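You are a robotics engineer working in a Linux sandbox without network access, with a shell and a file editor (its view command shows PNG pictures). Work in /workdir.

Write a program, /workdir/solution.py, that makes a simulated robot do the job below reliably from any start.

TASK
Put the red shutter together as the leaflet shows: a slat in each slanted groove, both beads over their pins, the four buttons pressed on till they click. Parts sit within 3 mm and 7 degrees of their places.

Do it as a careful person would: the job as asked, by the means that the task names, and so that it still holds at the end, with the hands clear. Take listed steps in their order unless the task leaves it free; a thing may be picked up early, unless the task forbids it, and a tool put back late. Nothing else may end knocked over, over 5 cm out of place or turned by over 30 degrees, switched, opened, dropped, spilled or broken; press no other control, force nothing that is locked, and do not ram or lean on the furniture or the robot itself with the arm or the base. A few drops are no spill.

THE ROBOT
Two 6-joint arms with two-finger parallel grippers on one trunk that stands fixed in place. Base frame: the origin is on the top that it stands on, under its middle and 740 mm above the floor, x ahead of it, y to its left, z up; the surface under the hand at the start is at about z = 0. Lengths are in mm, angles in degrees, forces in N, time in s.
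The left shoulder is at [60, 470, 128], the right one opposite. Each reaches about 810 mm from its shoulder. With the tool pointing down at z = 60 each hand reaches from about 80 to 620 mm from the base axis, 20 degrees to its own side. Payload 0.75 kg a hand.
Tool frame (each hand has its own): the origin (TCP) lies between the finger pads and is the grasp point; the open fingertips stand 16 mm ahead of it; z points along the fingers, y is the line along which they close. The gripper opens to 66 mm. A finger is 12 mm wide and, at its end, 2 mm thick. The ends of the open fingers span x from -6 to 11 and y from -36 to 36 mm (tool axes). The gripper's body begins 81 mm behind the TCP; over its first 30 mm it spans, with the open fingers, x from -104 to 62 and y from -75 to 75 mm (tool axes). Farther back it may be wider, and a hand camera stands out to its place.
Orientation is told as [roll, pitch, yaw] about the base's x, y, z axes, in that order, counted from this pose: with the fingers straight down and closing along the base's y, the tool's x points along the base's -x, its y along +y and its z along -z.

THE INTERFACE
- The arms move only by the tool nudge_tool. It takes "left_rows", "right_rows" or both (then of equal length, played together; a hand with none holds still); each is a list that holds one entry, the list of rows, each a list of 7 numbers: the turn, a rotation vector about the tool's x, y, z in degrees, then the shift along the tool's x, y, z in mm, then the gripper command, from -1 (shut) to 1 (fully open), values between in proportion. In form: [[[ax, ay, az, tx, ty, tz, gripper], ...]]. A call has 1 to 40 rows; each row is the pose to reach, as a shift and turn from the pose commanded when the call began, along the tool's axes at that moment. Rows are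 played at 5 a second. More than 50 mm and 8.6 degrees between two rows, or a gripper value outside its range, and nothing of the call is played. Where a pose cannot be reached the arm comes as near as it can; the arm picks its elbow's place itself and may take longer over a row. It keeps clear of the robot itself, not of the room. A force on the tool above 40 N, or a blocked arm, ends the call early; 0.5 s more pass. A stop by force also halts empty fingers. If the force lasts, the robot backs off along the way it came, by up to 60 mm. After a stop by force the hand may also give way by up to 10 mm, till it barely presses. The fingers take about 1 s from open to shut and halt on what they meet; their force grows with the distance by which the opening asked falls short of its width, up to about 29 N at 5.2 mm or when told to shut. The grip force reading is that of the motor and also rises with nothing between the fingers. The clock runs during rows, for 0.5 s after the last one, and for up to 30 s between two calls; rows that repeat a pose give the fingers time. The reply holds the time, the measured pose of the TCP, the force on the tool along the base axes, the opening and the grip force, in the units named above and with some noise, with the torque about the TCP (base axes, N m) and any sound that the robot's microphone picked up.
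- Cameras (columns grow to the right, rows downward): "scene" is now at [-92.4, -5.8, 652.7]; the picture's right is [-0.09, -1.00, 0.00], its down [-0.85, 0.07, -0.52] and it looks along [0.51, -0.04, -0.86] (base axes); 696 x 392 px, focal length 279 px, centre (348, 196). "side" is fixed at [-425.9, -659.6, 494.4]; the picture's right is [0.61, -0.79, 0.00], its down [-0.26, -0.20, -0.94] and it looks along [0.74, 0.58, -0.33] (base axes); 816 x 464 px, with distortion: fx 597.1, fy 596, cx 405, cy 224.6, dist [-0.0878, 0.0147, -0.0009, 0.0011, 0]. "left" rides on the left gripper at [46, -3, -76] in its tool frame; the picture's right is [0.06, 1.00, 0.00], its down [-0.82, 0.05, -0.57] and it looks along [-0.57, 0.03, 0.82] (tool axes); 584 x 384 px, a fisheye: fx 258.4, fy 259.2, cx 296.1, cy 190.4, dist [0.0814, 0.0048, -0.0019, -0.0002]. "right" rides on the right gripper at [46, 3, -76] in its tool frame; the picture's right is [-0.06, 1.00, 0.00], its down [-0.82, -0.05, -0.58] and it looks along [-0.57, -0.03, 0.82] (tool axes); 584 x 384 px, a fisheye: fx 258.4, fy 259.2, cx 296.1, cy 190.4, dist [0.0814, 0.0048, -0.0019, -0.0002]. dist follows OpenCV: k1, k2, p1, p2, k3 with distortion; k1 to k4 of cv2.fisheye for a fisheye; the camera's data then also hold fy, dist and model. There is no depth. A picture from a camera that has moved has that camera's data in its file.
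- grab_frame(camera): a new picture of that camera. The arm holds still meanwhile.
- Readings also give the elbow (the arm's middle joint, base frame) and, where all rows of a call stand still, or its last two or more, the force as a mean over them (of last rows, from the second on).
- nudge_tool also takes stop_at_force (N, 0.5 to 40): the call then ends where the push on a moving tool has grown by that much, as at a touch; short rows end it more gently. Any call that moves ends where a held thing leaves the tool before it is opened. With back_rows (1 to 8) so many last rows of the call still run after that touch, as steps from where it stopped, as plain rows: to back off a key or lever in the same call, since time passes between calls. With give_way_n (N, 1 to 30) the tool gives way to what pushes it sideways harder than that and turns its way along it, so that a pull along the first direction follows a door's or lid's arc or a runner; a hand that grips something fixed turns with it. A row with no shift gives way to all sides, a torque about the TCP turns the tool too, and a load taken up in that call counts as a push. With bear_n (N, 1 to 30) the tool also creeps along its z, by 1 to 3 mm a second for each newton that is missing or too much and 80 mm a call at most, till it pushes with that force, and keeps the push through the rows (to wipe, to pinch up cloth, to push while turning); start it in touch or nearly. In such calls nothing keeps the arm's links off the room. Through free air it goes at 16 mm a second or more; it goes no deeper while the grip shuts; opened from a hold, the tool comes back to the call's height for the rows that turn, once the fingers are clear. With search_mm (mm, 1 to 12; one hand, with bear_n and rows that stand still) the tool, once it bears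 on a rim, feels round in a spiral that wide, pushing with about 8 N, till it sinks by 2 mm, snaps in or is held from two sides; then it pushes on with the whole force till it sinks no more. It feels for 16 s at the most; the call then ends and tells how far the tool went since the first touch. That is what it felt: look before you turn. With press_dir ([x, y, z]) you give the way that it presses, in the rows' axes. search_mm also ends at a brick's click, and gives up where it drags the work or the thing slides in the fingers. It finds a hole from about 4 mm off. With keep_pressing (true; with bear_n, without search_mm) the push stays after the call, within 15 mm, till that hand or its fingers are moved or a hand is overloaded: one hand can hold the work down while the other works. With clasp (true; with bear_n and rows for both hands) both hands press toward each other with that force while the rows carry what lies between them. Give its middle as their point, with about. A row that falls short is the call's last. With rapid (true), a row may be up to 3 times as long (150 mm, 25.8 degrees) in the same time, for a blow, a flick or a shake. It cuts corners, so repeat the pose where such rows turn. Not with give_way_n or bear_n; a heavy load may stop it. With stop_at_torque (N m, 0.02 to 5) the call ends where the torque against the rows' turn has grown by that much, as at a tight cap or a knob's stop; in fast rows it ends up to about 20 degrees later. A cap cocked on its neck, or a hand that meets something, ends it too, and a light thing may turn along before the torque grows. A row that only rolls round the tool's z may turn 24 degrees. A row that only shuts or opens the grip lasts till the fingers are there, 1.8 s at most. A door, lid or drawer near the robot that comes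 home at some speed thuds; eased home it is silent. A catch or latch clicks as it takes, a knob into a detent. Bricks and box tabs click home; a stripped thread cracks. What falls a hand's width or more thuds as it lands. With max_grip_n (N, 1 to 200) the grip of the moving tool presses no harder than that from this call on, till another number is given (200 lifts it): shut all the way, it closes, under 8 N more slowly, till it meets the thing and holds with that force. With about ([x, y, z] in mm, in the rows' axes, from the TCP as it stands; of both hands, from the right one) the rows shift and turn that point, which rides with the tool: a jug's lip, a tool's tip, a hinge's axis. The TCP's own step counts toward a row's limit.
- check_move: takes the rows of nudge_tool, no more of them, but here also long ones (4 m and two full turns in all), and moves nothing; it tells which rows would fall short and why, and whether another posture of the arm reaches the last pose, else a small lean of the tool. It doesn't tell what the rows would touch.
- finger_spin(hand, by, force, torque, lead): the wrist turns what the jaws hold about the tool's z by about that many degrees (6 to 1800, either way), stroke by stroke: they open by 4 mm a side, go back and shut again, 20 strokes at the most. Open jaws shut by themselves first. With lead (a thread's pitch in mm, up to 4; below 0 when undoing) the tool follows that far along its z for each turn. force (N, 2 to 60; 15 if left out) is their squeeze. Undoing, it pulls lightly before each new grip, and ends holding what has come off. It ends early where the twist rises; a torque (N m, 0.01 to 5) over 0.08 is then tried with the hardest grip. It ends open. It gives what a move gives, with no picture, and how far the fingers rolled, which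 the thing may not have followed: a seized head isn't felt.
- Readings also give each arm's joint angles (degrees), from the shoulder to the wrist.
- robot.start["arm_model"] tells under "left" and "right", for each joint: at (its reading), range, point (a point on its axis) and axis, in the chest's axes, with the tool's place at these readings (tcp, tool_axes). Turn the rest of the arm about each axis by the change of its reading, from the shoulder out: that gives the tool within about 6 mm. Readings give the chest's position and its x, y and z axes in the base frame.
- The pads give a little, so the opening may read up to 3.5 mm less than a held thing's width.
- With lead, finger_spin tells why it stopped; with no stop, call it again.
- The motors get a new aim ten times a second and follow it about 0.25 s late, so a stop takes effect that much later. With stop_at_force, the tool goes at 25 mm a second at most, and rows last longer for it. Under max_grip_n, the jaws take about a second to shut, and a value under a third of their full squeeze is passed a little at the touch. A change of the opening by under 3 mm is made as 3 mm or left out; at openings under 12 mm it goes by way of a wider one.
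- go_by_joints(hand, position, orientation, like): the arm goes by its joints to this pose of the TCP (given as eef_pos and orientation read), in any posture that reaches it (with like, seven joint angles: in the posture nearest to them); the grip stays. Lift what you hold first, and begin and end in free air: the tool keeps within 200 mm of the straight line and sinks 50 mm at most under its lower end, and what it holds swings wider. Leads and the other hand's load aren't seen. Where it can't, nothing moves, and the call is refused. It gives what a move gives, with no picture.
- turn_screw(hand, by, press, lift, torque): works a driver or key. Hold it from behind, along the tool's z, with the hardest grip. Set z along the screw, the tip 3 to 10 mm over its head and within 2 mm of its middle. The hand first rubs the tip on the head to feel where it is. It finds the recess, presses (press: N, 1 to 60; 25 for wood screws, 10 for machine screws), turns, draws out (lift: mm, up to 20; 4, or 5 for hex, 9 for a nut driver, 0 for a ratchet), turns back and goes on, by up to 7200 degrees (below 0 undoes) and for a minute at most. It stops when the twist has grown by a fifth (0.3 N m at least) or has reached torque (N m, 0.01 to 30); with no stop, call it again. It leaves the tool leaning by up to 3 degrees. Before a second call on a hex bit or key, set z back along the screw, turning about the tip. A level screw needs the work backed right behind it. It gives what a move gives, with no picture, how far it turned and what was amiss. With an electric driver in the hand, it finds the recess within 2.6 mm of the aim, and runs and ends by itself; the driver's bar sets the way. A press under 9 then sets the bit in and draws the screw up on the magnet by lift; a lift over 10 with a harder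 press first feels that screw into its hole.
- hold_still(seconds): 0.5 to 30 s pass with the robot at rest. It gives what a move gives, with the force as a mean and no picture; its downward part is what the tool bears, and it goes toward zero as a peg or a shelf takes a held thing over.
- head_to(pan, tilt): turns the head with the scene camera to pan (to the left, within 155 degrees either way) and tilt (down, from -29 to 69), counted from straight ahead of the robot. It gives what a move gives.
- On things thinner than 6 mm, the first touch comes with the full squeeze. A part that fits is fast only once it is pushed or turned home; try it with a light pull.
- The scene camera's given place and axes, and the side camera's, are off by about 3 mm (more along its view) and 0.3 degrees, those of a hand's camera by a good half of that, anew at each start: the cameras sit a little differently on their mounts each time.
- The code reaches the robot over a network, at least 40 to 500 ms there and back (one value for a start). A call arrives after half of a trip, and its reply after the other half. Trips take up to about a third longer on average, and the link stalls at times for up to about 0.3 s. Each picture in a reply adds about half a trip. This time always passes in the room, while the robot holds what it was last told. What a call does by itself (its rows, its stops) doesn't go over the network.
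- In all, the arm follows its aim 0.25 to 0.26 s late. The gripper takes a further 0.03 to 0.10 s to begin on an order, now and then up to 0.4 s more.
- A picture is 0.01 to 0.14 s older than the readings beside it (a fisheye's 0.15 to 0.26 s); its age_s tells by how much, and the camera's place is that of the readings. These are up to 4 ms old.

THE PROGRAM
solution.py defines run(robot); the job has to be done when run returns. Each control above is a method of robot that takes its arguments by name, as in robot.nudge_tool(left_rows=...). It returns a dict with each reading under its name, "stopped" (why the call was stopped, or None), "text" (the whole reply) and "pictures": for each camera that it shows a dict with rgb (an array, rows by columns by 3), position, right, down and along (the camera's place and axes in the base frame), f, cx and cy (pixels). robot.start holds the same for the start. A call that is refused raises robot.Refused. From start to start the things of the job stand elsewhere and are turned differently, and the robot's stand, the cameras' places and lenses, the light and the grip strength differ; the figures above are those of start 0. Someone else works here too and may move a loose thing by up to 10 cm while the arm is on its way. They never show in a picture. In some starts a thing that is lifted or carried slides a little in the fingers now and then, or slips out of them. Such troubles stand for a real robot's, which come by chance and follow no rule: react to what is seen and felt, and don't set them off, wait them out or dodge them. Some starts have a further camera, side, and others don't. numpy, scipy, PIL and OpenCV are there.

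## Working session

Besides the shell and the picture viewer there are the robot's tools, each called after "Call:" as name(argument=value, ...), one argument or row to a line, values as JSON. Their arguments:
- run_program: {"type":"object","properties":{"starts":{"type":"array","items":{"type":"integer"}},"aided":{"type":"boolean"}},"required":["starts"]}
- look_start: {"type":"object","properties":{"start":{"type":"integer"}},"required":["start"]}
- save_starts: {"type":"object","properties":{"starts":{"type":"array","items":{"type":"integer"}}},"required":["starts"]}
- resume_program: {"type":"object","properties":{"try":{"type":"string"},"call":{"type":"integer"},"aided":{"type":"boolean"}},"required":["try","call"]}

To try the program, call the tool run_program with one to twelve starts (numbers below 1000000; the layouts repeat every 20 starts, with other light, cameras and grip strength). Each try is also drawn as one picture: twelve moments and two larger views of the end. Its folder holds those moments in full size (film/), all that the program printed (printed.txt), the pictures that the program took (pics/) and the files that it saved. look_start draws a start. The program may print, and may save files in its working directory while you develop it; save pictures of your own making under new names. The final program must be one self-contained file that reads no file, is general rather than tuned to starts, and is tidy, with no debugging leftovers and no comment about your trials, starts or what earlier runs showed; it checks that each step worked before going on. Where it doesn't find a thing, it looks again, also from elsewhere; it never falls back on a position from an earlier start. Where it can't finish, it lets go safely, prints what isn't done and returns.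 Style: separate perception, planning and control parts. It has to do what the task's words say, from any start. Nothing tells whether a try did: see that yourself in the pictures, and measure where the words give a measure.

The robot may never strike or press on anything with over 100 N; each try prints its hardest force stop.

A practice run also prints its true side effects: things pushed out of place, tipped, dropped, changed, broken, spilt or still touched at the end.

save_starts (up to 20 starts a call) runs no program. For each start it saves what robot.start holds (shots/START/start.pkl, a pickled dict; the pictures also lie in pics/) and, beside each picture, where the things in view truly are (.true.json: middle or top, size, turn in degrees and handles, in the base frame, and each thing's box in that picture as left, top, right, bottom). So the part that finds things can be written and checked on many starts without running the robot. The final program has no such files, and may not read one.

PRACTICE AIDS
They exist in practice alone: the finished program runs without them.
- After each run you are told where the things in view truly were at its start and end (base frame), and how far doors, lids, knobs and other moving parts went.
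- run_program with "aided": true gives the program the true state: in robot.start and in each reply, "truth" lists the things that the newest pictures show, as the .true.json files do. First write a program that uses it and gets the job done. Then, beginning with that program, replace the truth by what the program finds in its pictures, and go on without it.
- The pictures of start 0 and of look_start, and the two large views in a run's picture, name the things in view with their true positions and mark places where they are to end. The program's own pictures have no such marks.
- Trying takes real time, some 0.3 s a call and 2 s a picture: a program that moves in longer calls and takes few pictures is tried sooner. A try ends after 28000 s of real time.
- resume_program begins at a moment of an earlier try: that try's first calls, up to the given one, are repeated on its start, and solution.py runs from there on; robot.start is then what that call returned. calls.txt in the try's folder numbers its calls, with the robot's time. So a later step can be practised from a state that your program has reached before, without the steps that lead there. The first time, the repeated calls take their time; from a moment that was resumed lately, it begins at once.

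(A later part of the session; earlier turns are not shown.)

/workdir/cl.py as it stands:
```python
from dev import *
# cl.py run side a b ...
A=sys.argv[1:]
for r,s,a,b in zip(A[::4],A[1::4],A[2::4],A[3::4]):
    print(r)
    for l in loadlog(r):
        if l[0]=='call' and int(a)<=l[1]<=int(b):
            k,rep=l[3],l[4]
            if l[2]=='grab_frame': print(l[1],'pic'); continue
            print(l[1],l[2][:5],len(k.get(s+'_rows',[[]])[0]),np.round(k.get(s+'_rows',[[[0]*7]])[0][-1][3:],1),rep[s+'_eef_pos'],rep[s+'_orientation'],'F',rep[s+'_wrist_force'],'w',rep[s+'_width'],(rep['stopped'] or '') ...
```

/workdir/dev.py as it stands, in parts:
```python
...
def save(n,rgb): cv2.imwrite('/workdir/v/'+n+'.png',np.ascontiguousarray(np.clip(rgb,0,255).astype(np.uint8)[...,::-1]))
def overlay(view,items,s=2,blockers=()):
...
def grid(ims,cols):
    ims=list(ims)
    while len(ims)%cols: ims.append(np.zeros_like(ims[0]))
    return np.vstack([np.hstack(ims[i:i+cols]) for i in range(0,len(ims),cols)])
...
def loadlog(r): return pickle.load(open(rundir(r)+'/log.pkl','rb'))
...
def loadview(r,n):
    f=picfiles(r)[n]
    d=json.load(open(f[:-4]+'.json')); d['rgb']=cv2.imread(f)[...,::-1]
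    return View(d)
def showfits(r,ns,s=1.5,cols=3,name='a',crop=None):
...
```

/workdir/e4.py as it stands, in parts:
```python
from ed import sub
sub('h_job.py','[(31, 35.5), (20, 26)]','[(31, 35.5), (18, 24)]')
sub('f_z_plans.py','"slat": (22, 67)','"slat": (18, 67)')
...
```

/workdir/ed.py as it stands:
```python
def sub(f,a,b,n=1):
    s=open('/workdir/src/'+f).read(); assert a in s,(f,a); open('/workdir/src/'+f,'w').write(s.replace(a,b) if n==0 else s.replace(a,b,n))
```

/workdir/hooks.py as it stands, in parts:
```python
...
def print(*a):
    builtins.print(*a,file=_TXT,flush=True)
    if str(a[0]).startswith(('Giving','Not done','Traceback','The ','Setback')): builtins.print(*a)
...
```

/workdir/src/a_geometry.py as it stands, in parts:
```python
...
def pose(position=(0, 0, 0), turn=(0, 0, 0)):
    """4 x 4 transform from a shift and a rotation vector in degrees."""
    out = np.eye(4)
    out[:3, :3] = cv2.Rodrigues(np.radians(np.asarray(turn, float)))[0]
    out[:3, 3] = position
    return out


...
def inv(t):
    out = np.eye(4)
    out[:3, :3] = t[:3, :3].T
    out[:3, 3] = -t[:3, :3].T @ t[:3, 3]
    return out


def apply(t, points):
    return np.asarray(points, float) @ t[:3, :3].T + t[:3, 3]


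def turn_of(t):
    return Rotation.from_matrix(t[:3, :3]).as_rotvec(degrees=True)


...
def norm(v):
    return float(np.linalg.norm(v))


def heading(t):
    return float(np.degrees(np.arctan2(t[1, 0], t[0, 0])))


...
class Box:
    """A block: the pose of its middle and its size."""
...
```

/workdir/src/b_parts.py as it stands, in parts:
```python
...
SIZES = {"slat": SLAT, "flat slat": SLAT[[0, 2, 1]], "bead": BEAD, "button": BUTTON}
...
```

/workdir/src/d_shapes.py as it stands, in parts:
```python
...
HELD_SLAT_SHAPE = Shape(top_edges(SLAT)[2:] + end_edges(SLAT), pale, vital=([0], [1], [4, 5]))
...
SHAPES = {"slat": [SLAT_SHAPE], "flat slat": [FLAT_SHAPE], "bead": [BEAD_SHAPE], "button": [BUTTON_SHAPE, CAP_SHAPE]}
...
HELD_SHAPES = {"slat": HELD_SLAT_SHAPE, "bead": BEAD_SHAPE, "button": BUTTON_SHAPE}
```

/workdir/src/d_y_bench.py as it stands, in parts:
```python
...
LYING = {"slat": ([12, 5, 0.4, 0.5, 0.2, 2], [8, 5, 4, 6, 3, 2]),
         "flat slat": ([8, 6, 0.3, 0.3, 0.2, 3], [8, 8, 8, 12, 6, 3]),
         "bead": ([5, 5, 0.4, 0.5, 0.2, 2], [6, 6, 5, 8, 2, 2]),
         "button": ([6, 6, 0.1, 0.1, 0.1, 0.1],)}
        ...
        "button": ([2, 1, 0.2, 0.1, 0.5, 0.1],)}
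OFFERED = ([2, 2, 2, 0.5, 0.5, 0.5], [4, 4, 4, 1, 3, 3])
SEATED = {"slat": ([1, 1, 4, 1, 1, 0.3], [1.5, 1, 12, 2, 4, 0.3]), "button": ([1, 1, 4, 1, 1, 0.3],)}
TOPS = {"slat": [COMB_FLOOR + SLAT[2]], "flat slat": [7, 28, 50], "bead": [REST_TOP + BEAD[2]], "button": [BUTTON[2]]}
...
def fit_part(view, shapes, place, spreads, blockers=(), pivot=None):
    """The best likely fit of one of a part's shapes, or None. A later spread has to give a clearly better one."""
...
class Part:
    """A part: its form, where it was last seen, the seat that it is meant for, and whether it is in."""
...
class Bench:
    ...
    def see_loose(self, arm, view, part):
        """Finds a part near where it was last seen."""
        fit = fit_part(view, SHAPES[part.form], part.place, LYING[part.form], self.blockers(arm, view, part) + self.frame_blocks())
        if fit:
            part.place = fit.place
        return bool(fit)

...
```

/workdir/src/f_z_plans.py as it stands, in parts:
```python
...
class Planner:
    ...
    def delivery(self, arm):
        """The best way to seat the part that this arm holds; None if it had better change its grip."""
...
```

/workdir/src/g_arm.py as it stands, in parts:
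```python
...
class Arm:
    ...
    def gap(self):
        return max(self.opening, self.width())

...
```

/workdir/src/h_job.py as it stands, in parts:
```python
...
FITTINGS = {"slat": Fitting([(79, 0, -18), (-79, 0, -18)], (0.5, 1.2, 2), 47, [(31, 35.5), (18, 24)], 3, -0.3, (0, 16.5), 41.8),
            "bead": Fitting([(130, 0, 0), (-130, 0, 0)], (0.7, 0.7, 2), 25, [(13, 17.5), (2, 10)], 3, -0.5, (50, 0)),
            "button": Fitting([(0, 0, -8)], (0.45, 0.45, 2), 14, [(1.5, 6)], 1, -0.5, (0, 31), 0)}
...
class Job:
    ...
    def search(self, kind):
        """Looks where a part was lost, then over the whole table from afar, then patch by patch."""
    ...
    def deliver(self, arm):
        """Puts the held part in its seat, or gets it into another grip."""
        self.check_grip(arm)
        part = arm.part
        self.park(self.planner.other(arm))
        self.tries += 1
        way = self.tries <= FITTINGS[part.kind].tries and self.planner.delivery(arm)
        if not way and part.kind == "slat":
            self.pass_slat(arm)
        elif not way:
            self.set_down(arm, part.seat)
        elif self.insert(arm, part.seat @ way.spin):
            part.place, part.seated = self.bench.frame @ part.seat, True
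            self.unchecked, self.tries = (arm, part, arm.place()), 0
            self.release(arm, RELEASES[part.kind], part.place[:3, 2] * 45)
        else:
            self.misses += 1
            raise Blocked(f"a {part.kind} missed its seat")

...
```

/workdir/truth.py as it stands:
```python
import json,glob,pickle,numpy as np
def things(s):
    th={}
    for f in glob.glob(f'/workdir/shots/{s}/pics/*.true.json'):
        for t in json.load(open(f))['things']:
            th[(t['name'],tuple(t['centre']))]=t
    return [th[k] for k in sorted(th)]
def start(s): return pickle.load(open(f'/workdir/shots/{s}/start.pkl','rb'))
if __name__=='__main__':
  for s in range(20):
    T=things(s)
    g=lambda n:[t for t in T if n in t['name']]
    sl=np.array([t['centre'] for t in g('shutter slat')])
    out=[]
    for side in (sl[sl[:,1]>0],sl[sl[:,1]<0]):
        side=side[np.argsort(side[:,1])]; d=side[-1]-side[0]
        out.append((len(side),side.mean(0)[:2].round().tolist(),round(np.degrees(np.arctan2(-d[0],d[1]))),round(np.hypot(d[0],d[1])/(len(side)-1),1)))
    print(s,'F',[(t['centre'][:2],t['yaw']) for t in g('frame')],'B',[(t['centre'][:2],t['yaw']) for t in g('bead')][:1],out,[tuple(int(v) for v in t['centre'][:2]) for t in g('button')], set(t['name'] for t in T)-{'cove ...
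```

View /workdir/v/a.png

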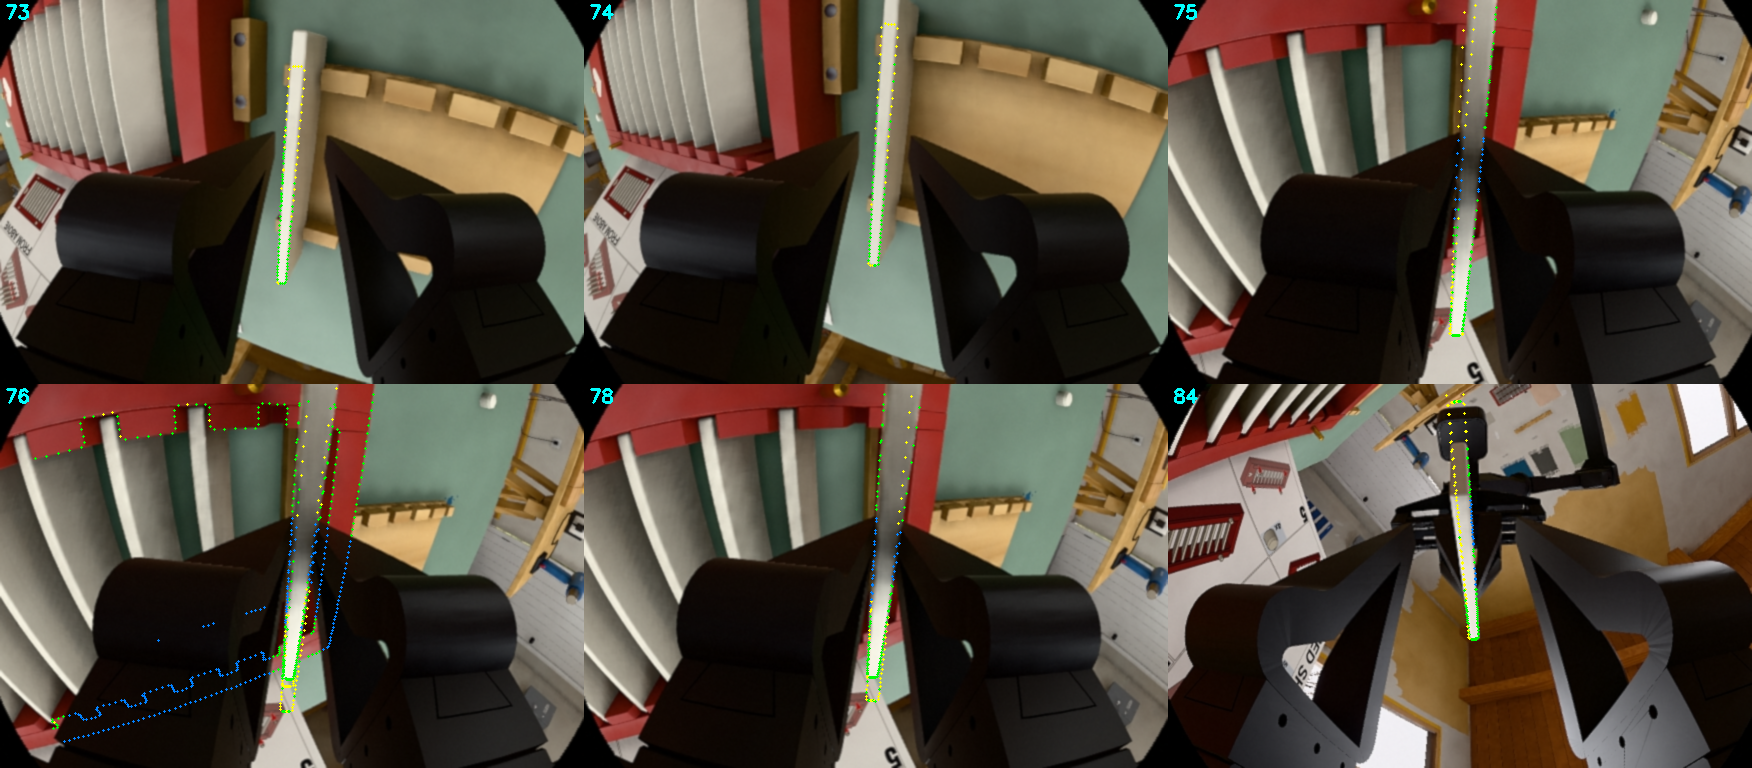

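```bash
cd /workdir && python3 - <<'EOF'
from dev import *
showfits('034_start56',[44,46,53,60,67,73],1,3)
EOF
sed -n 45,72p runs/034_start56/log.txt | cut -c1-170; python3 cl.py 034_start56 left 186 195 034_start56 left 220 229 034_start56 left 250 258 034_start56 left 274 284
```

```text
c141 p43 TAKE slat [456. 407.  24.] -> [ 0. 23. 32.] left 0 t=341
  [148] nudge_tool stopped in row 8 (left hand): the held thing left the tool; the commanded pose is now the measured one 
Setback: a slat is not in the fingers.
c151 p45 look slat flat slat [455. 406.   0.] lacking 0
c151 p45 TAKE slat [455. 373.  24.] -> [ 0. 23. 32.] left 0 t=363
c157 p46  PASS
   p47 offered [-1.6 -1.   0.2  0.   0.  -0.2] 101/0.99
   p48 held d [-0.7 -0.1 -1.2 -0.  -0.   0. ] 80/0.92/0.94 
   stand d -2.9 calls 5 F [-2.9, -6.0, 9.8]
   p49 held d [-0.1  0.1  0.3 -0.   0.3  0. ] 82/0.93/0.95 
   above [-2.4  1.6 46.3  0.2  0.3 -0.1] right
   p50 stage [ 1.1  0.6 31.2  0.   0.6  0. ] F [-1.5, -3.5, 2.8] d [-0.1  0.   0.3 -0.   0.4 -0.1] 80/0.93 
   p51 stage [ 0.2  0.5 18.   0.2  0.3 -0.1] F [-3.9, -6.0, 1.9] d [-0.4  0.  -0.1  0.  -0.1  0. ] 80/0.95 
   last [ 0.2  0.5 18.   0.2  0.3 -0.1] F [-3.9, -6.0, 1.9]
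   p52 seated -0.7 393/0.98 52/0.92
c185 p52 TAKE slat [452. 406.  24.] -> [ 0. 56. 32.] left 0 t=454
c192 p53  PASS
   p54 offered [-2.1 -1.4  0.1  0.   0.   0.1] 95/0.93/0.93
   p55 held d [-0.9 -0.1  0.  -0.   0.  -0. ] 73/0.87/0.88 79/0.92/0.92 
   stand d -5.1 calls 5 F [-5.9, -8.8, 1.9]
   p56 held d [-0.5  0.2  0.4  0.   0.5 -0.1] 78/0.91/0.92 
   above [-3.   1.1 46.   0.1  0.2  0. ] right
   p57 stage [ 0.8  0.6 31.5  0.2  0.  -0.1] F [-6.4, -9.4, 1.3] d [-0.1 -0.1  0.1 -0.   0.1  0.1] 82/0.94 
   p58 stage [ 1.3  0.8 19.   0.   0.1  0.1] F [-5.8, -9.3, 1.4] d [-0.1  0.  -0.  -0.  -0.  -0. ] 75/0.94 
   last [ 1.3  0.8 19.   0.   0.1  0.1] F [-5.8, -9.3, 1.4]
   p59 seated -0.8 340/0.95 48/0.87 48/0.89
c220 p59 TAKE slat [453. 300.  24.] -> [ 0. 90. 32.] left 0 t=544
c227 p60  PASS
034_start56
186 nudge 0 [0 0 0 0] [264.4, 471.1, 229.2] [0.8, 1.6, 1.9] F [1.8, -0.2, 0.3] w 31.8 
187 nudge 10 [-155.5  -72.8  137.8   -0.4] [414.8, 408.2, 86.6] [1.2, 1.5, 0.6] F [-6.1, 0.8, 1.1] w 19.9 
188 pic
189 nudge 7 [ 3.9  1.9 27.6 -0.4] [416.3, 408.1, 65.0] [1.1, 1.3, 0.2] F [-0.2, -0.7, 2.5] w 19.9 
190 nudge 11 [-0.4 -0.5 26.3 -0.4] [415.4, 408.3, 37.2] [1.1, 1.4, 0.1] F [0.4, -0.3, 2.6] w 19.9 
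191 nudge 2 [ 0.  0.  0. -1.] [415.5, 409.3, 36.3] [1.6, 1.5, 0.4] F [-2.1, 0.3, 2.7] w 5.9 
192 nudge 9 [ -1.5  -2.  -60.9  -1. ] [415.8, 407.4, 86.7] [1.6, 1.5, 0.4] F [1.3, 0.1, -5.1] w 5.9 
193 nudge 29 [  29.1 -394.5 -155.    -1. ] [390.7, 10.1, 239.3] [90.9, 58.9, 179.2] F [-3.1, 4.3, 0.8] w 5.9 
194 nudge 0 [0 0 0 0] [391.0, 9.8, 239.0] [90.9, 58.9, 179.2] F [-2.7, 3.0, 1.0] w 5.9 
195 pic
034_start56
220 pic
221 nudge 0 [0 0 0 0] [263.8, 471.9, 229.7] [0.7, 1.5, 1.7] F [1.3, -0.1, 1.4] w 31.8 
222 nudge 11 [-153.5 -164.5  139.1   -0.4] [418.0, 318.1, 85.8] [-13.1, 2.3, -0.3] F [-6.0, 2.1, 0.1] w 19.9 
223 pic
224 nudge 7 [ 3.6  1.6 27.  -0.4] [417.2, 312.6, 61.8] [-13.3, 2.2, -0.2] F [0.9, 0.6, 3.9] w 19.9 
225 nudge 11 [-0.5 -0.5 26.  -0.4] [416.7, 305.4, 36.2] [-13.3, 2.2, -0.3] F [0.6, 0.0, 2.8] w 19.9 
226 nudge 2 [ 0.  0.  0. -1.] [416.6, 305.6, 35.9] [-13.2, 2.2, 0.1] F [-0.3, 1.3, 5.0] w 6.3 
227 nudge 9 [ -2.6   0.2 -62.1  -1. ] [416.9, 318.6, 84.2] [-13.0, 2.4, 0.3] F [1.5, -0.8, -5.1] w 5.9 
228 nudge 27 [  34.  -332.9  -66.9   -1. ] [390.7, 11.3, 235.5] [90.3, 58.6, 178.7] F [-1.6, 2.3, 2.0] w 5.9 
229 nudge 0 [0 0 0 0] [390.9, 11.2, 234.7] [90.1, 58.5, 178.6] F [-1.5, 2.0, 1.7] w 5.9 
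034_start56
250 pic
251 nudge 0 [0 0 0 0] [265.1, 471.0, 231.2] [1.0, 1.5, 2.0] F [1.0, -0.7, -0.4] w 31.8 
252 nudge 11 [-152.  -137.8  143.8   -0.4] [417.4, 343.9, 81.0] [-5.2, -1.0, 1.0] F [-6.1, 2.5, 1.1] w 19.9 
253 pic
254 nudge 7 [ 4.5  2.7 27.  -0.4] [416.6, 342.7, 57.7] [-4.5, -1.7, -1.4] F [0.1, -0.8, 4.4] w 19.9 
255 nudge 11 [ 0.2 -1.9 26.1 -0.4] [416.4, 339.3, 32.0] [-4.5, -1.2, -1.2] F [-0.8, 0.1, 2.8] w 19.9 
256 nudge 2 [ 0.  0.  0. -1.] [416.6, 338.5, 31.8] [-4.7, -1.2, -1.2] F [-0.8, 0.0, 3.6] w 5.9 
257 nudge 9 [ -3.5   1.6 -62.1  -1. ] [414.3, 345.1, 80.8] [-4.6, -1.1, -0.9] F [1.2, -1.1, -4.3] w 5.9 
258 nudge 13 [  53.5 -223.2    4.7   -1. ] [362.3, 120.7, 104.7] [31.4, -0.4, 1.4] F [0.3, -0.5, 3.4] w 5.9 
034_start56
274 pic
275 nudge 12 [-58.9 142.4 111.   -0.4] [418.2, 286.7, 79.2] [-20.3, 6.8, -2.4] F [1.4, -0.9, 0.9] w 19.9 
276 pic
277 nudge 5 [-20.2  -5.7  -4.5  -0.4] [434.4, 284.6, 81.9] [-21.5, 6.3, -3.4] F [-6.9, 1.8, 0.0] w 19.9 
278 pic
279 nudge 7 [ 5.6 -0.2 28.8 -0.4] [430.6, 276.2, 58.6] [-21.1, 6.2, -3.5] F [0.3, 0.0, 2.9] w 19.9 
280 nudge 11 [-0.5 -0.5 25.9 -0.4] [429.7, 267.1, 34.8] [-21.1, 6.1, -3.4] F [0.6, 1.8, 3.4] w 19.9 
281 nudge 2 [ 0.  0.  0. -1.] [429.3, 266.3, 34.2] [-21.2, 6.0, -3.5] F [0.7, 0.3, 7.5] w 7.3 
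282 nudge 9 [ -3.8  -0.7 -63.5  -1. ] [434.3, 285.9, 80.3] [-21.1, 6.3, -3.2] F [1.3, -1.6, -4.1] w 5.9 
283 nudge 17 [  69.7 -130.4   40.3   -1. ] [361.4, 154.5, 105.8] [31.6, -0.8, 1.4] F [-6.3, 7.6, -0.3] w 5.9 
284 pic
```

View /workdir/v/a.png

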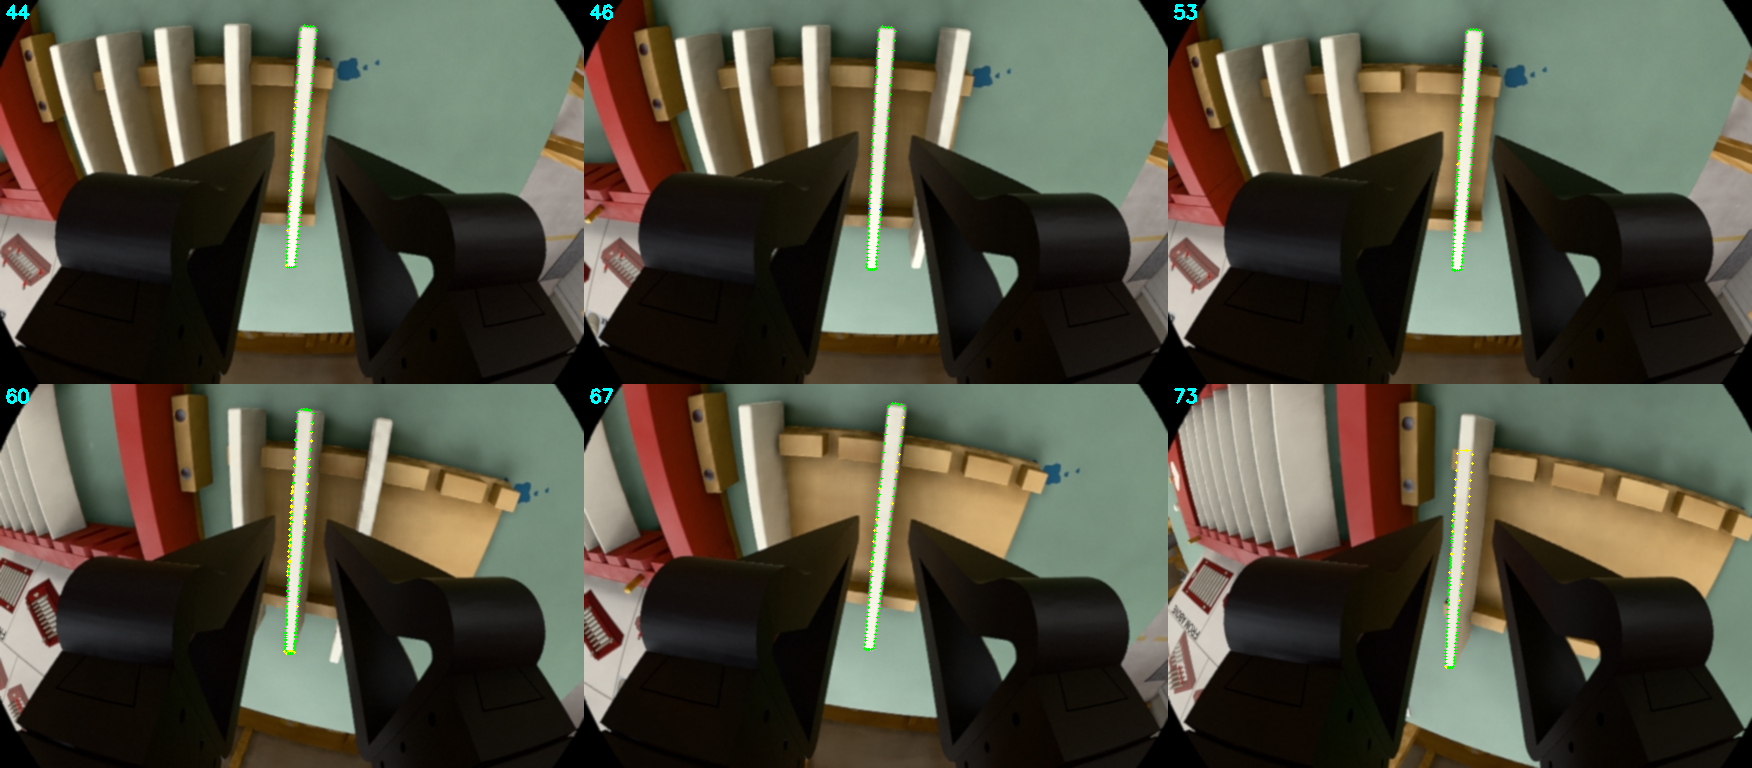

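```bash
cd /workdir && python3 cl.py 034_start56 right 203 216 | cut -c1-140; cat t46.py | head -40; python3 - <<'EOF'
import re,glob,numpy as np
E=[]
for d in sorted(glob.glob('/workdir/runs/034*')):
    kind=None
    for l in open(d+'/log.txt'):
        if 'TAKE' in l: kind=l.split('TAKE')[1].split()[0]
        if l.startswith('   above'):
            v=[float(x) for x in re.search(r'\[(.*?)\]',l)[1].split()]
            E.append((kind,abs(v[0]),abs(v[1])))
for k in ('slat','bead','button'):
    a=np.array([e[1:] for e in E if e[0]==k]); print(k,len(a),np.percentile(a,[50,75,90,97,100],axis=0).T.round(1).tolist())
EOF
```

```text
034_start56
203 nudge 11 [ 1.1  3.  26.2 -1. ] [354.8, 36.8, 74.1] [27.7, -3.8, 3.8] F [-4.7, -7.9, -0.1] w 5.9 
204 nudge 6 [ 0.4 -1.1  4.5 -1. ] [356.0, 38.5, 72.5] [27.8, -4.1, 4.1] F [-4.7, -8.1, 2.4] w 5.9 
205 nudge 6 [-0.5  0.8  4.5 -1. ] [355.7, 41.6, 69.7] [28.1, -4.0, 4.0] F [-5.9, -8.8, 1.9] w 5.9 
206 nudge 6 [  1.7   0.9 -29.8  -1. ] [351.6, 31.4, 79.8] [27.3, -3.4, 4.2] F [6.6, 11.0, 0.4] w 5.9 
207 pic
208 nudge 7 [-2.1 14.1 27.5 -1. ] [353.2, 54.0, 74.6] [27.5, -3.9, 3.1] F [-5.4, -8.5, 0.9] w 5.9 
209 nudge 5 [  1.3   2.6 -11.5  -1. ] [351.4, 52.3, 71.8] [27.3, -3.9, 3.7] F [8.1, 12.1, 0.1] w 5.9 
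210 nudge 5 [-2.5  4.6 -3.6 -1. ] [351.9, 53.7, 76.3] [27.5, -3.9, 3.7] F [0.4, 1.5, 0.1] w 5.9 
211 nudge 5 [ 2.8 -8.9 10.9 -1. ] [351.4, 52.8, 73.3] [27.4, -4.1, 3.8] F [4.7, 7.8, 0.1] w 5.9 
212 nudge 5 [-1.6  4.2 -3.6 -1. ] [351.2, 52.9, 74.1] [27.4, -4.0, 3.7] F [0.1, 0.9, 1.2] w 5.9 
213 nudge 8 [ 0.4 -3.  23.3 -1. ] [354.6, 59.9, 61.3] [27.5, -4.2, 3.6] F [-6.4, -9.4, 1.3] w 5.9 
214 pic
215 nudge 8 [ 0.9  0.5 12.9 -1. ] [354.8, 66.2, 50.6] [27.4, -4.2, 3.8] F [-5.8, -9.3, 1.4] w 5.9 
216 pic
# loose standing slats: logged guesses against truth, for shape variants
from dev import *
import truth,time,collections
from multiprocessing import Pool
def foot_edges(size):
    half=np.asarray(size)/2
    return [edge((side-Z-X)*half,(side-Z+X)*half,side,-Z,True) for side in (Y,-Y)]
VAR={'old':SLAT_SHAPE,'foot':Shape(top_edges(SLAT)+foot_edges(SLAT),pale,vital=([0,1],[2,4],[3,5]))}
VAR['mid']=Shape(top_edges(SLAT)+foot_edges(SLAT*[.45,1,1]),pale,vital=([0,1],[2,4],[3,5]))
def job(a):
    r,name=a; shape=VAR[name]
    k=int(r.split('start')[1])%20; T=[t for t in truth.things(k) if 'slat' in t['name']]
    C=np.array([t['centre'] for t in T]); L=loadlog(r); out=[]
    first_take=next(l[1] for l in L if l[0]=='fit' and l[3] in('HELD_SLAT_SHAPE',))
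    G=[(l[12]@l[9])[:3,3] for l in L if l[0]=='fit' and l[3]=='SLAT_SHAPE' and l[11]>.8 and l[1]<(first_take if 'start29' not in r else 90) and abs((l[12]@l[9])[2,3]-24)<1.5]
    D=np.array([g-C[np.argmin(np.linalg.norm(C-g,axis=1))] for g in G]); G=np.array(G)
    for s in (1,-1): C[C[:,1]*s>0]+=np.median(D[G[:,1]*s>0],0)
    seen=set()
    for l in L:
        if l[0]=='fit' and l[3]=='SLAT_SHAPE' and l[2]!='scene' and abs(l[-1][2,3]-24)<2 and abs(l[-1][2,2])>.99 and l[1]<(first_take if 'start29' not in r else 75 if '026' in r else 60):
            key=(l[1],*l[-1][:3,3].round())
            if key in seen: continue
            seen.add(key)
            v=loadview(r,l[1]); v.place=l[12]; g=l[-1]; bl=[Box(v.place@a,b) for a,b in l[8]]
            d0=apply(inv(g),C); d0=d0[np.argmin(np.abs(d0*[.2,1,1]).max(1))]
            near=abs(d0[0])<45 and abs(d0[1])<9
            if not near and l[11]<.45: continue
            for i,sp in enumerate(LYING['slat']):
                f=fit_part(v,[shape],g,[sp],bl)
                if f: break
            if f:
                d=apply(inv(f.place),C); d=d[np.argmin(np.abs(d*[.2,1,1]).max(1))]
                out.append((r,l[1],'ok' if np.abs(d).max()<3.5 else 'BAD',i,d0.round(),d.round(1),f.count,round(f.share,2),round(f.fair,2),round(l[11],2)))
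            else: out.append((r,l[1],'MISSED' if near else 'none',9,d0.round(),round(l[11],2)))
    return out
if __name__=='__main__':
  for name in sys.argv[1:]:
    R=sum(Pool(2).map(job,[(os.path.basename(d),name) for d in sorted(glob.glob('runs/024_*')+glob.glob('runs/026_*'))]),[])
    print(name,collections.Counter((r[2],r[3]) for r in R),'mean fair',np.mean([r[8] for r in R if r[2]=='ok']),np.percentile([r[8] for r in R if r[2]=='ok'],[2,10]))
    for r in R:
slat 121 [[0.3, 0.4, 0.6, 1.3, 3.0], [0.4, 0.6, 0.9, 1.0, 1.7]]
bead 22 [[0.2, 0.4, 0.6, 0.6, 0.7], [0.2, 0.4, 0.8, 0.9, 1.0]]
button 44 [[0.2, 0.4, 0.7, 0.9, 1.2], [0.2, 0.4, 0.7, 0.8, 1.0]]
```

```bash
cd /workdir && grep -n "fit_part(" src/*.py t4[4-9].py t5*.py dry.py | cut -c1-170; cat t51.py | head -40; sed -n 1,60p dev.py | cut -c1-220
```

```text
src/d_y_bench.py:47:def fit_part(view, shapes, place, spreads, blockers=(), pivot=None):
src/d_y_bench.py:137:        fit = fit_part(view, SHAPES[part.form], part.place, LYING[part.form], self.blockers(arm, view, part) + self.frame_blocks())
src/d_y_bench.py:145:        fit = fit_part(view, [HELD_SHAPES[kind]], view.tool @ arm.held, spreads or HELD[kind], pivot=view.tool)
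src/d_y_bench.py:158:        fit = fit_part(view, [HELD_SLAT_SHAPE], place, OFFERED)
src/d_y_bench.py:165:        fit = fit_part(view, SEATED_SHAPES[part.kind], target, SEATED[part.kind], blockers)
t46.py:29:                f=fit_part(v,[shape],g,[sp],bl)
t47.py:9:            a,b=[fit_part(v,[VAR[n]],g,LYING['slat'],bl) for n in('old','mid')]
t49.py:13:            f=fit_part(v,SEATED_SHAPES['slat'],l[-1],SEATED['slat'],bl)
t49.py:18:            f=fit_part(v,[HELD_SHAPES[kind]],l[-1],HELD[kind],pivot=v.place@l[7])
t51.py:11:                dev.BLOOM=b; f=fit_part(v,[HELD_SLAT_SHAPE],l[-1],OFFERED)
t54.py:8:    f=fit_part(v,[S],l[-1],HELD['slat'],pivot=v.place@l[7]) or fit_in(v,S,l[-1],HELD['slat'][0],(14,10,7,5,3,2),(),v.place@l[7],24)
# offered fits
from dev import *
import dev
from multiprocessing import Pool
def job(r):
    L=loadlog(r); out=[]; done=set()
    for l in L:
        if l[0]=='fit' and l[3]=='HELD_SLAT_SHAPE' and list(l[5])[:3]==[2,2,2] and l[1] not in done:
            done.add(l[1]); v=loadview(r,l[1]); v.place=l[12]; v.finger_line=np.inf; row=[]
            for b in (1e-3,.4):
                dev.BLOOM=b; f=fit_part(v,[HELD_SLAT_SHAPE],l[-1],OFFERED)
                row+=[*(inv(l[-1])@f.place)[:3,3],f.share] if f else [np.nan]*4
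            out.append((r,l[1],np.array(row)))
    return out
R=sum(Pool(2).map(job,[os.path.basename(d) for p in sys.argv[1:] for d in sorted(glob.glob('runs/%s*'%p))]),[])
A=np.array([r[2] for r in R]); print(len(A),np.nanmean(A,0),np.nanstd(A,0))
for r in R:
    if not np.abs(r[2]).max()<2: print(*r)
import glob,pickle,sys
exec(''.join(open(f).read() for f in sorted(glob.glob('/workdir/src/*.py'))))
np.set_printoptions(precision=2,suppress=True,linewidth=220)
def save(n,rgb): cv2.imwrite('/workdir/v/'+n+'.png',np.ascontiguousarray(np.clip(rgb,0,255).astype(np.uint8)[...,::-1]))
def overlay(view,items,s=2,blockers=()):
    im=cv2.resize(view.rgb,None,fx=s,fy=s,interpolation=cv2.INTER_CUBIC).clip(0,255).astype(np.uint8)
    for shape,seen in items:
        idx,px,n,cr=shape.visible(view,seen,blockers)
        if not len(idx): continue
        off,found,hid,fad=find_edges(view,px,n,cr,shape.paint,2)
        for p,o,f,h in zip(px,off,found,hid):
            col=(0,255,0) if f and abs(o)<.8 else ((0,128,255) if h else (255,255,0))
            cv2.circle(im,tuple(np.round((p+.5)*s-.5).astype(int)),1,col,-1)
    return im
def grid(ims,cols):
    ims=list(ims)
    while len(ims)%cols: ims.append(np.zeros_like(ims[0]))
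    return np.vstack([np.hstack(ims[i:i+cols]) for i in range(0,len(ims),cols)])
class FakeRobot:
    class Refused(Exception): pass
    def __init__(s,k):
        import truth; s.start=truth.start(k)
import json,os
def rundir(r): return sorted(glob.glob('/workdir/runs/%03d_*'%r))[0] if isinstance(r,int) else '/workdir/runs/'+r
def loadlog(r): return pickle.load(open(rundir(r)+'/log.pkl','rb'))
def picfiles(r): return [f for f in sorted(glob.glob(rundir(r)+'/pics/*.png'),key=lambda f:int(os.path.basename(f).split('_')[0])) if not os.path.basename(f).startswith('000')]
def loadview(r,n):
    f=picfiles(r)[n]
    d=json.load(open(f[:-4]+'.json')); d['rgb']=cv2.imread(f)[...,::-1]
    return View(d)
def showfits(r,ns,s=1.5,cols=3,name='a',crop=None):
    L=loadlog(r); ims=[]
    for n in ns:
        v=loadview(r,n); im=cv2.resize(v.rgb,None,fx=s,fy=s,interpolation=cv2.INTER_CUBIC).clip(0,255).astype(np.uint8)
        for l in L:
            if l[0]=='fit' and l[1]==n and l[3] in globals():
                shape=globals()[l[3]]; idx,px,nr,cr=shape.visible(v,l[9],[Box(a,b) for a,b in l[8]])
                if not len(idx): continue
                off,found,hid,fad=find_edges(v,px,nr,cr,shape.paint,2)
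                for p,o,f,h in zip(px,off,found,hid):
                    col=(0,255,0) if f and abs(o)<.8 else ((0,128,255) if h else (255,255,0))
                    cv2.circle(im,tuple(np.round((p+.5)*s-.5).astype(int)),1,col,-1)
        if crop: im=im[int(crop[1]*s):int(crop[3]*s),int(crop[0]*s):int(crop[2]*s)].copy()
        cv2.putText(im,str(n),(5,18),0,.6,(0,255,255),2); ims.append(im)
    h=max(i.shape[0] for i in ims); w=max(i.shape[1] for i in ims)
    save(name,grid([np.pad(i,((0,h-i.shape[0]),(0,w-i.shape[1]),(0,0))) for i in ims],cols))
def bestfits(r,shape):
    best={}
    for l in loadlog(r):
        if l[0]=='fit' and l[3]==shape and l[2]!='scene' and (l[1] not in best or l[11]*min(l[10],30)>best[l[1]][11]*min(best[l[1]][10],30)): best[l[1]]=l
    return best
def zoom(v,shape,seen,blockers=(),half=None,size=300,text='',dots=True):
    c=v.pixels(seen[:3,3]); half=half or max(20,int(258*20/norm(seen[:3,3]))); s=size/(2*half)
    M=np.array([[s,0,size/2-s*c[0]],[0,s,size/2-s*c[1]]]); im=cv2.warpAffine(v.rgb,M,(size,size),flags=cv2.INTER_CUBIC).clip(0,255).astype(np.uint8)
    idx,px,nr,cr=shape.visible(v,seen,blockers)
    if len(idx) and dots:
        off,found,hid,fad=find_edges(v,px,nr,cr,shape.paint,2)
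        for p,o,f,h in zip(px,off,found,hid):
            cv2.circle(im,tuple(np.round(M@np.r_[p,1]).astype(int)),2,(0,255,0) if f and abs(o)<.8 else ((0,128,255) if h else (255,255,0)),-1)
    cv2.putText(im,text,(5,18),0,.55,(0,255,255),2); return im
```

```bash
cd /workdir && python3 - <<'EOF'
from ed import sub
sub('d_y_bench.py','''def fit_part(view, shapes, place, spreads, blockers=(), pivot=None):
    """The best likely fit of one of a part's shapes, or None. A later spread has to give a clearly better one."""
    best = None
    for spread in spreads:
''','''def fit_part(view, shapes, guesses, spreads, blockers=(), pivot=None):
    """The best likely fit of one of a part's shapes, or None. A later guess or spread has to give a clearly better one."""
    best = None
    for spread, place in itertools.product(spreads, guesses):
''')
sub('d_y_bench.py','''        """Finds a part near where it was last seen."""
        fit = fit_part(view, SHAPES[part.form], part.place, LYING[part.form], self.blockers(arm, view, part) + self.frame_blocks())
''','''        """Finds a part near where it was last seen: lying as such parts mostly do, or else as it seemed to lie."""
        half = SIZES[part.form][2] / 2
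        usual = pose((*apply(part.place, Z * half)[:2], TOPS[part.form][0] - half), (0, 0, heading(part.place)))
        guesses = [usual, part.place] if norm(gap(usual, part.place)) > 1 else [part.place]
        fit = fit_part(view, SHAPES[part.form], guesses, LYING[part.form], self.blockers(arm, view, part) + self.frame_blocks())
''')
sub('d_y_bench.py','[HELD_SHAPES[kind]], view.tool @ arm.held, spreads','[HELD_SHAPES[kind]], [view.tool @ arm.held], spreads')
sub('d_y_bench.py','[HELD_SLAT_SHAPE], place, OFFERED','[HELD_SLAT_SHAPE], [place], OFFERED')
sub('d_y_bench.py','SEATED_SHAPES[part.kind], target, SEATED','SEATED_SHAPES[part.kind], [target], SEATED')
sub('d_y_bench.py','OFFERED = ([2, 2, 2, 0.5, 0.5, 0.5], [4, 4, 4, 1, 3, 3])','OFFERED = ([2, 2, 2, 0.5, 0.5, 0.5], [4, 4, 4, 1, 3, 3], [10, 3, 8, 1, 5, 2])')
sub('h_job.py','''        way = self.tries <= FITTINGS[part.kind].tries and self.planner.delivery(arm)
        if not way and part.kind == "slat":
''','''        spent = self.tries > FITTINGS[part.kind].tries
        way = not spent and self.planner.delivery(arm)
        if not way and part.kind == "slat" and not (spent and self.misses > 3):
''')
EOF
sed -i 's/,l\[-1\],SEATED/,[l[-1]],SEATED/; s/,l\[-1\],HELD\[/,[l[-1]],HELD[/; s/,l\[-1\],OFFERED/,[l[-1]],OFFERED/' t49.py t51.py
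cat > t59.py <<'EOF'
# take looks: new see_loose against the logged outcome; offered looks
from dev import *
from multiprocessing import Pool
NAMES={'SLAT_SHAPE':'slat','FLAT_SHAPE':'flat slat','BEAD_SHAPE':'bead','BUTTON_SHAPE':'button'}
def six(t): return np.r_[t[:3,3],turn_of(t)].round(1)
def job(r):
    L=loadlog(r); out=[]; by={}
    for l in L:
        if l[0]=='fit' and l[2]!='scene': by.setdefault(l[1],[]).append(l)
    for n,F in by.items():
        l=F[0]
        if l[3] in NAMES and list(l[5])==list(LYING[NAMES[l[3]]][0]) and all(np.allclose(f[-1],l[-1]) for f in F):
            form=NAMES[l[3]]; v=loadview(r,n); v.place=l[12]; bl=[Box(v.place@a,b) for a,b in l[8]]
            old=fit_part(v,SHAPES[form],[l[-1]],LYING[form],bl)
            class B(Bench):
                def __init__(s): pass
                def blockers(s,*a): return bl
                def frame_blocks(s): return []
            p=Part(form,l[-1]); ok=B().see_loose(None,v,p)
            if bool(old)!=ok or ok and norm(gap(old.place,p.place))>1: out.append((r,n,form,'prior',six(l[-1]),'old',old and six(old.place),'new',ok and six(p.place)))
            else: out.append(None)
        if l[3]=='HELD_SLAT_SHAPE' and list(l[5])[:3]==[2,2,2]:
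            v=loadview(r,n); v.place=l[12]; v.finger_line=np.inf
            a,b=[fit_part(v,[HELD_SLAT_SHAPE],[l[-1]],s) for s in (OFFERED[:2],OFFERED)]
            if not a or not b or norm(gap(a.place,b.place))>.5: out.append((r,n,'offered',*[f and (six(inv(l[-1])@f.place),round(f.share,2)) for f in (a,b)]))
    return out
R=sum(Pool(2).map(job,[os.path.basename(d) for p in sys.argv[1:] for d in sorted(glob.glob('runs/%s*'%p))],1),[])
print(len(R))
for r in R:
    if r: print(*r)
EOF
time python3 t59.py 034 030 029 028
```

```text
469
034_start52 17 slat prior [ 403.1 -414.6   23.9   -9.8   -3.7   38.3] old [ 403.  -414.8   22.7   -9.4   -5.2   38.4] new [ 400.4 -412.3   24.     0.1   -0.    38.3]
034_start52 58 slat prior [302.7 169.3  23.5 -10.   -0.7   8. ] old [302.6 168.8  23.6  -9.8  -0.7   8. ] new [302.1 171.9  23.9   0.1   0.    8. ]
034_start52 65 slat prior [ 295.8  204.9   23.4   -0.2   -2.4 -172. ] old [ 295.1  200.3   22.9   -0.2   -3.6 -172. ] new [ 295.2  201.3   23.9    0.     0.3 -172. ]
034_start52 72 slat prior [ 426.9 -443.4   21.3  -16.    -8.8   38.5] old [ 427.9 -444.9   22.1  -17.    -9.5   40.8] new [ 422.7 -440.3   24.    -0.2   -0.1   40.5]
034_start54 68 slat prior [261.4 341.7  23.3   1.9   0.2  -5.3] old [261.6 341.7  23.4   1.9   0.1  -5.2] new [261.5 341.3  24.    0.2   0.   -5.3]
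034_start55 29 slat prior [ 434.1 -391.5   23.5    5.1    0.5    5.1] old [ 434.2 -391.3   23.2    4.8   -0.4    5.1] new [ 434.2 -392.8   24.     0.    -0.     5.2]
034_start56 67 slat prior [454.7 336.   20.3  -6.3  -2.6  -0.7] old [453.  335.3  19.7  -5.4  -2.8  -2.7] new [451.9 337.1  24.   -0.2  -0.   -2.7]
034_start56 73 slat prior [450.4 261.4  19.4 -21.2   5.   -2.7] old [466.5 256.6  19.5 -21.9   5.   -3.4] new [452.7 265.9  24.   -0.3   0.   -2.7]
034_start56 74 slat prior [466.5 256.6  19.5 -21.9   5.   -3.4] old [463.8 256.8  19.6 -21.7   4.9  -3.5] new [452.  266.1  23.9  -0.3   0.   -2.8]
034_start56 84 offered None None
034_start56 85 offered None None
034_start56 95 offered None None
034_start56 96 offered None None
034_start56 106 offered None None
034_start56 107 offered None None
034_start56 117 offered None None
034_start56 118 offered None None
034_start57 71 slat prior [488.9 206.4  20.9 -15.9  -3.3  10.9] old [489.8 204.2  21.6 -15.9  -3.2  11.7] new [488.  209.9  24.    0.   -0.   11.5]
034_start58 69 slat prior [356.3 167.   23.3  -3.7   0.6  -9.2] old [356.  169.2  23.2  -3.6   0.6  -9.5] new [356.1 170.2  23.9  -0.2   0.   -9.5]
034_start59 19 slat prior [ 247.3 -298.7   23.9    2.7    0.4   17.3] old [ 247.5 -298.8   24.     2.7    0.4   17.2] new [ 247.7 -299.5   24.1    0.2    0.    17.2]
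034_start59 25 slat prior [ 258.1 -332.7   23.7   -3.2   -0.4   17.3] old [ 258.2 -332.7   23.8   -3.2   -0.5   17.3] new [ 257.9 -331.7   24.     0.1   -0.    17.3]
034_start60 29 slat prior [ 422.6 -336.7   23.8  -12.3   -2.2   21.3] old [ 422.6 -336.    23.8  -13.3   -3.1   21.5] new [ 421.  -332.    24.    -0.1   -0.    21.5]
034_start60 62 slat prior [395.6 341.2  23.3   3.8  -0.3 -12.3] old [395.2 341.6  23.4   3.8  -0.3 -12.3] new [394.9 340.4  23.9  -0.1   0.  -12.3]
034_start61 72 slat prior [ 396.   181.6   20.2    5.5   -7.4 -160.3] old [ 396.   181.    19.9    5.1   -7.2 -160.1] new [ 394.3  183.    24.    -0.1    0.3 -160.6]
034_start63 49 slat prior [398.9 253.5  23.9  -3.3  -0.7  16.8] old [399.6 252.8  23.9  -3.3  -0.7  16.9] new [399.3 253.6  23.9  -0.3  -0.   16.9]
034_start63 56 slat prior [388.7 287.8  23.7   2.8   0.8  16.8] old [389.8 285.   23.6   2.8   0.8  17.3] new [390.1 284.3  24.    0.3   0.1  17.3]
030_start40 72 slat prior [402.9 374.3  19.4   2.7  -3.5 -12.4] old [404.8 375.6  19.6  -0.5  -3.1 -12.7] new [403.9 375.4  23.9  -0.    0.  -12.4]
030_start41 54 slat prior [394.9 181.7  23.4  -4.1  -0.3  19.3] old [395.  181.9  23.5  -4.   -1.   19.4] new [394.5 183.   24.   -0.3  -0.   19.4]
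030_start41 61 slat prior [383.2 215.5  23.4   1.8   0.8  19.4] old [383.9 213.6  23.3   1.6   0.5  19.6] new [384.  213.2  23.9   0.2   0.1  19.6]
030_start42 71 slat prior [330.9 277.   23.3   2.3   0.3  -7.1] old [331.1 275.2  23.8   2.9  -0.2  -7.1] new [330.9 274.4  24.    0.3  -0.   -7.1]
030_start43 56 slat prior [388.6 287.6  23.2   2.3   1.   16.9] old [389.9 283.3  22.8   4.5   0.2  17.5] new [390.1 281.9  23.9   0.2   0.   17.5]
030_start44 48 slat prior [444.1 255.2  23.8  -4.2   0.4 -11. ] old [444.3 257.4  23.7  -3.7   0.3 -11.2] new [444.5 258.5  24.   -0.   -0.  -11.2]
030_start44 69 slat prior [431.5 186.5  21.8  -7.4  -1.2 -10.5] old [431.2 187.8  21.7  -7.1  -1.3 -11. ] new [431.  190.2  24.1   0.   -0.  -11.1]
030_start45 25 slat prior [ 282.1 -414.3   23.8   -4.5   -0.5   15.1] old [ 282.7 -415.2   23.9   -4.5   -0.5   15.1] new [ 282.4 -413.8   24.     0.2    0.    15.2]
030_start45 46 slat prior [252.  259.4  24.8  -1.6  -0.1 -14.7] old [252.3 259.3  22.8  -1.7  -0.1 -14.5] new [252.2 259.9  23.9   0.    0.  -14.5]
030_start45 67 slat prior [260.6 293.9  23.5   3.6  -0.  -14.6] old [260.7 291.1  22.7  -0.3  -0.8 -14.3] new [260.4 291.   23.9  -0.1   0.  -14.2]
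030_start46 42 slat prior [326.3 288.5  23.4  -3.8   0.9 -11.5] old [325.8 288.   23.5  -3.8   0.8 -11.5] new [326.1 288.8  23.6  -0.9  -0.2 -11.6]
030_start46 76 slat prior [312.1 216.5  21.4 -19.1  -0.5 -11. ] old [318.8 207.7  23.9 -19.6  -1.1 -13.7] new [324.1 213.5  25.1   0.9   0.2 -14.4]
030_start46 77 slat prior [318.8 207.7  23.9 -19.6  -1.1 -13.7] old [318.7 207.8  23.9 -19.6  -1.1 -13.7] new [323.2 213.6  24.4   1.1  -0.4 -14.3]
030_start47 72 slat prior [359.5 270.2  20.6 -12.5  -1.2 -10.8] old [360.9 270.6  20.6 -12.3  -1.2 -10.6] new [360.6 275.1  24.   -0.   -0.  -10.8]
030_start48 17 slat prior [ 436.7 -298.1   23.6    2.4    0.4   18.7] old [ 436.7 -298.3   23.7    2.4    0.3   18.8] new [ 436.8 -299.    24.     0.    -0.    18.8]
030_start48 23 slat prior [ 448.1 -332.    23.7   -3.6   -0.4   18.6] old [ 447.8 -330.9   23.6   -3.9   -0.7   18.5] new [ 447.5 -329.9   23.7   -0.6   -0.4   18.6]
030_start48 72 slat prior [348.2 426.9  23.4   4.5  -0.5 -21.5] old [348.2 425.8  22.3   4.7  -1.9 -21.5] new [347.3 424.2  23.9  -0.1   0.  -21.5]
030_start49 56 slat prior [372.4 346.6  24.    6.3   0.4   5.4] old [372.9 345.9  23.9   6.3   0.4   5.7] new [373.1 343.9  23.9  -0.    0.    5.7]
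030_start50 48 slat prior [410.3 235.4  23.8  -8.2  -0.4   7.2] old [410.5 234.9  23.9  -8.2  -0.4   7.2] new [410.2 237.5  24.    0.2   0.    7.3]
030_start50 62 slat prior [401.1 307.   23.6   5.5   0.4   7.3] old [401.2 301.8  22.7   4.9   0.1   7.3] new [401.3 300.2  24.    0.    0.    7.4]
030_start51 17 slat prior [ 397.2 -359.8   23.5    2.     0.2   -9.3] old [ 397.6 -360.2   23.1    2.6   -0.8   -9.3] new [ 397.3 -361.    24.     0.    -0.    -9.3]
030_start51 23 slat prior [ 391.5 -395.1   23.6   -4.1    0.4   -9.3] old [ 392.1 -394.5   23.5   -4.1    0.4   -9.5] new [ 392.3 -393.1   24.     0.1   -0.    -9.5]
030_start51 41 slat prior [408.6 333.9  24.2   1.7   1.4  19.8] old [407.7 333.1  24.2   1.6   1.4  19.4] new [408.  332.9  23.2   0.6   0.1  19.3]
030_start51 55 slat prior [454.3 204.9  23.2  -2.9  -0.3  19.3] old [453.5 205.4  23.2  -2.8  -0.3  19.2] new [453.2 206.3  24.    0.    0.   19.2]
030_start51 62 slat prior [442.5 238.7  23.1   3.    1.   19.3] old [441.5 237.7  23.2   3.1   0.9  19.2] new [441.8 236.9  23.9   0.1   0.   19.2]
030_start51 76 bead prior [197.8 -93.9  14.9   0.    0.1  89.3] old [198.2 -93.9  15.1   0.    0.   89.2] new [198.2 -94.3  16.4  -0.1   0.1  89.2]
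030_start51 80 bead prior [246.7 -94.8  15.4   1.4  -1.2 -90.6] old [248.3 -94.6  17.4   1.7  -1.7 -90.7] new [248.2 -94.9  16.7  -0.1  -0.1 -90.7]
029_start37 2 offered None None
028_start37 56 offered None None
real	3m30.839s
user	5m58.017s
sys	0m0.707s
```

```bash
cd /workdir && cat > t60.py <<'EOF'
from dev import *
ims=[]
for r,n in (('034_start56',61),('034_start56',84),('034_start56',85),('029_start37',2),('028_start37',56)):
    l=next(l for l in loadlog(r) if l[0]=='fit' and l[1]==n); v=loadview(r,n); v.place=l[12]; v.finger_line=np.inf
    im=overlay(v,[(HELD_SLAT_SHAPE,inv(v.place)@l[-1])],2)[:640,400:760].copy(); cv2.putText(im,str(n),(5,18),0,.6,(0,255,255),2); ims.append(im)
save('a',grid(ims,5))
EOF
python3 t60.py
```

```text
(no output)
```

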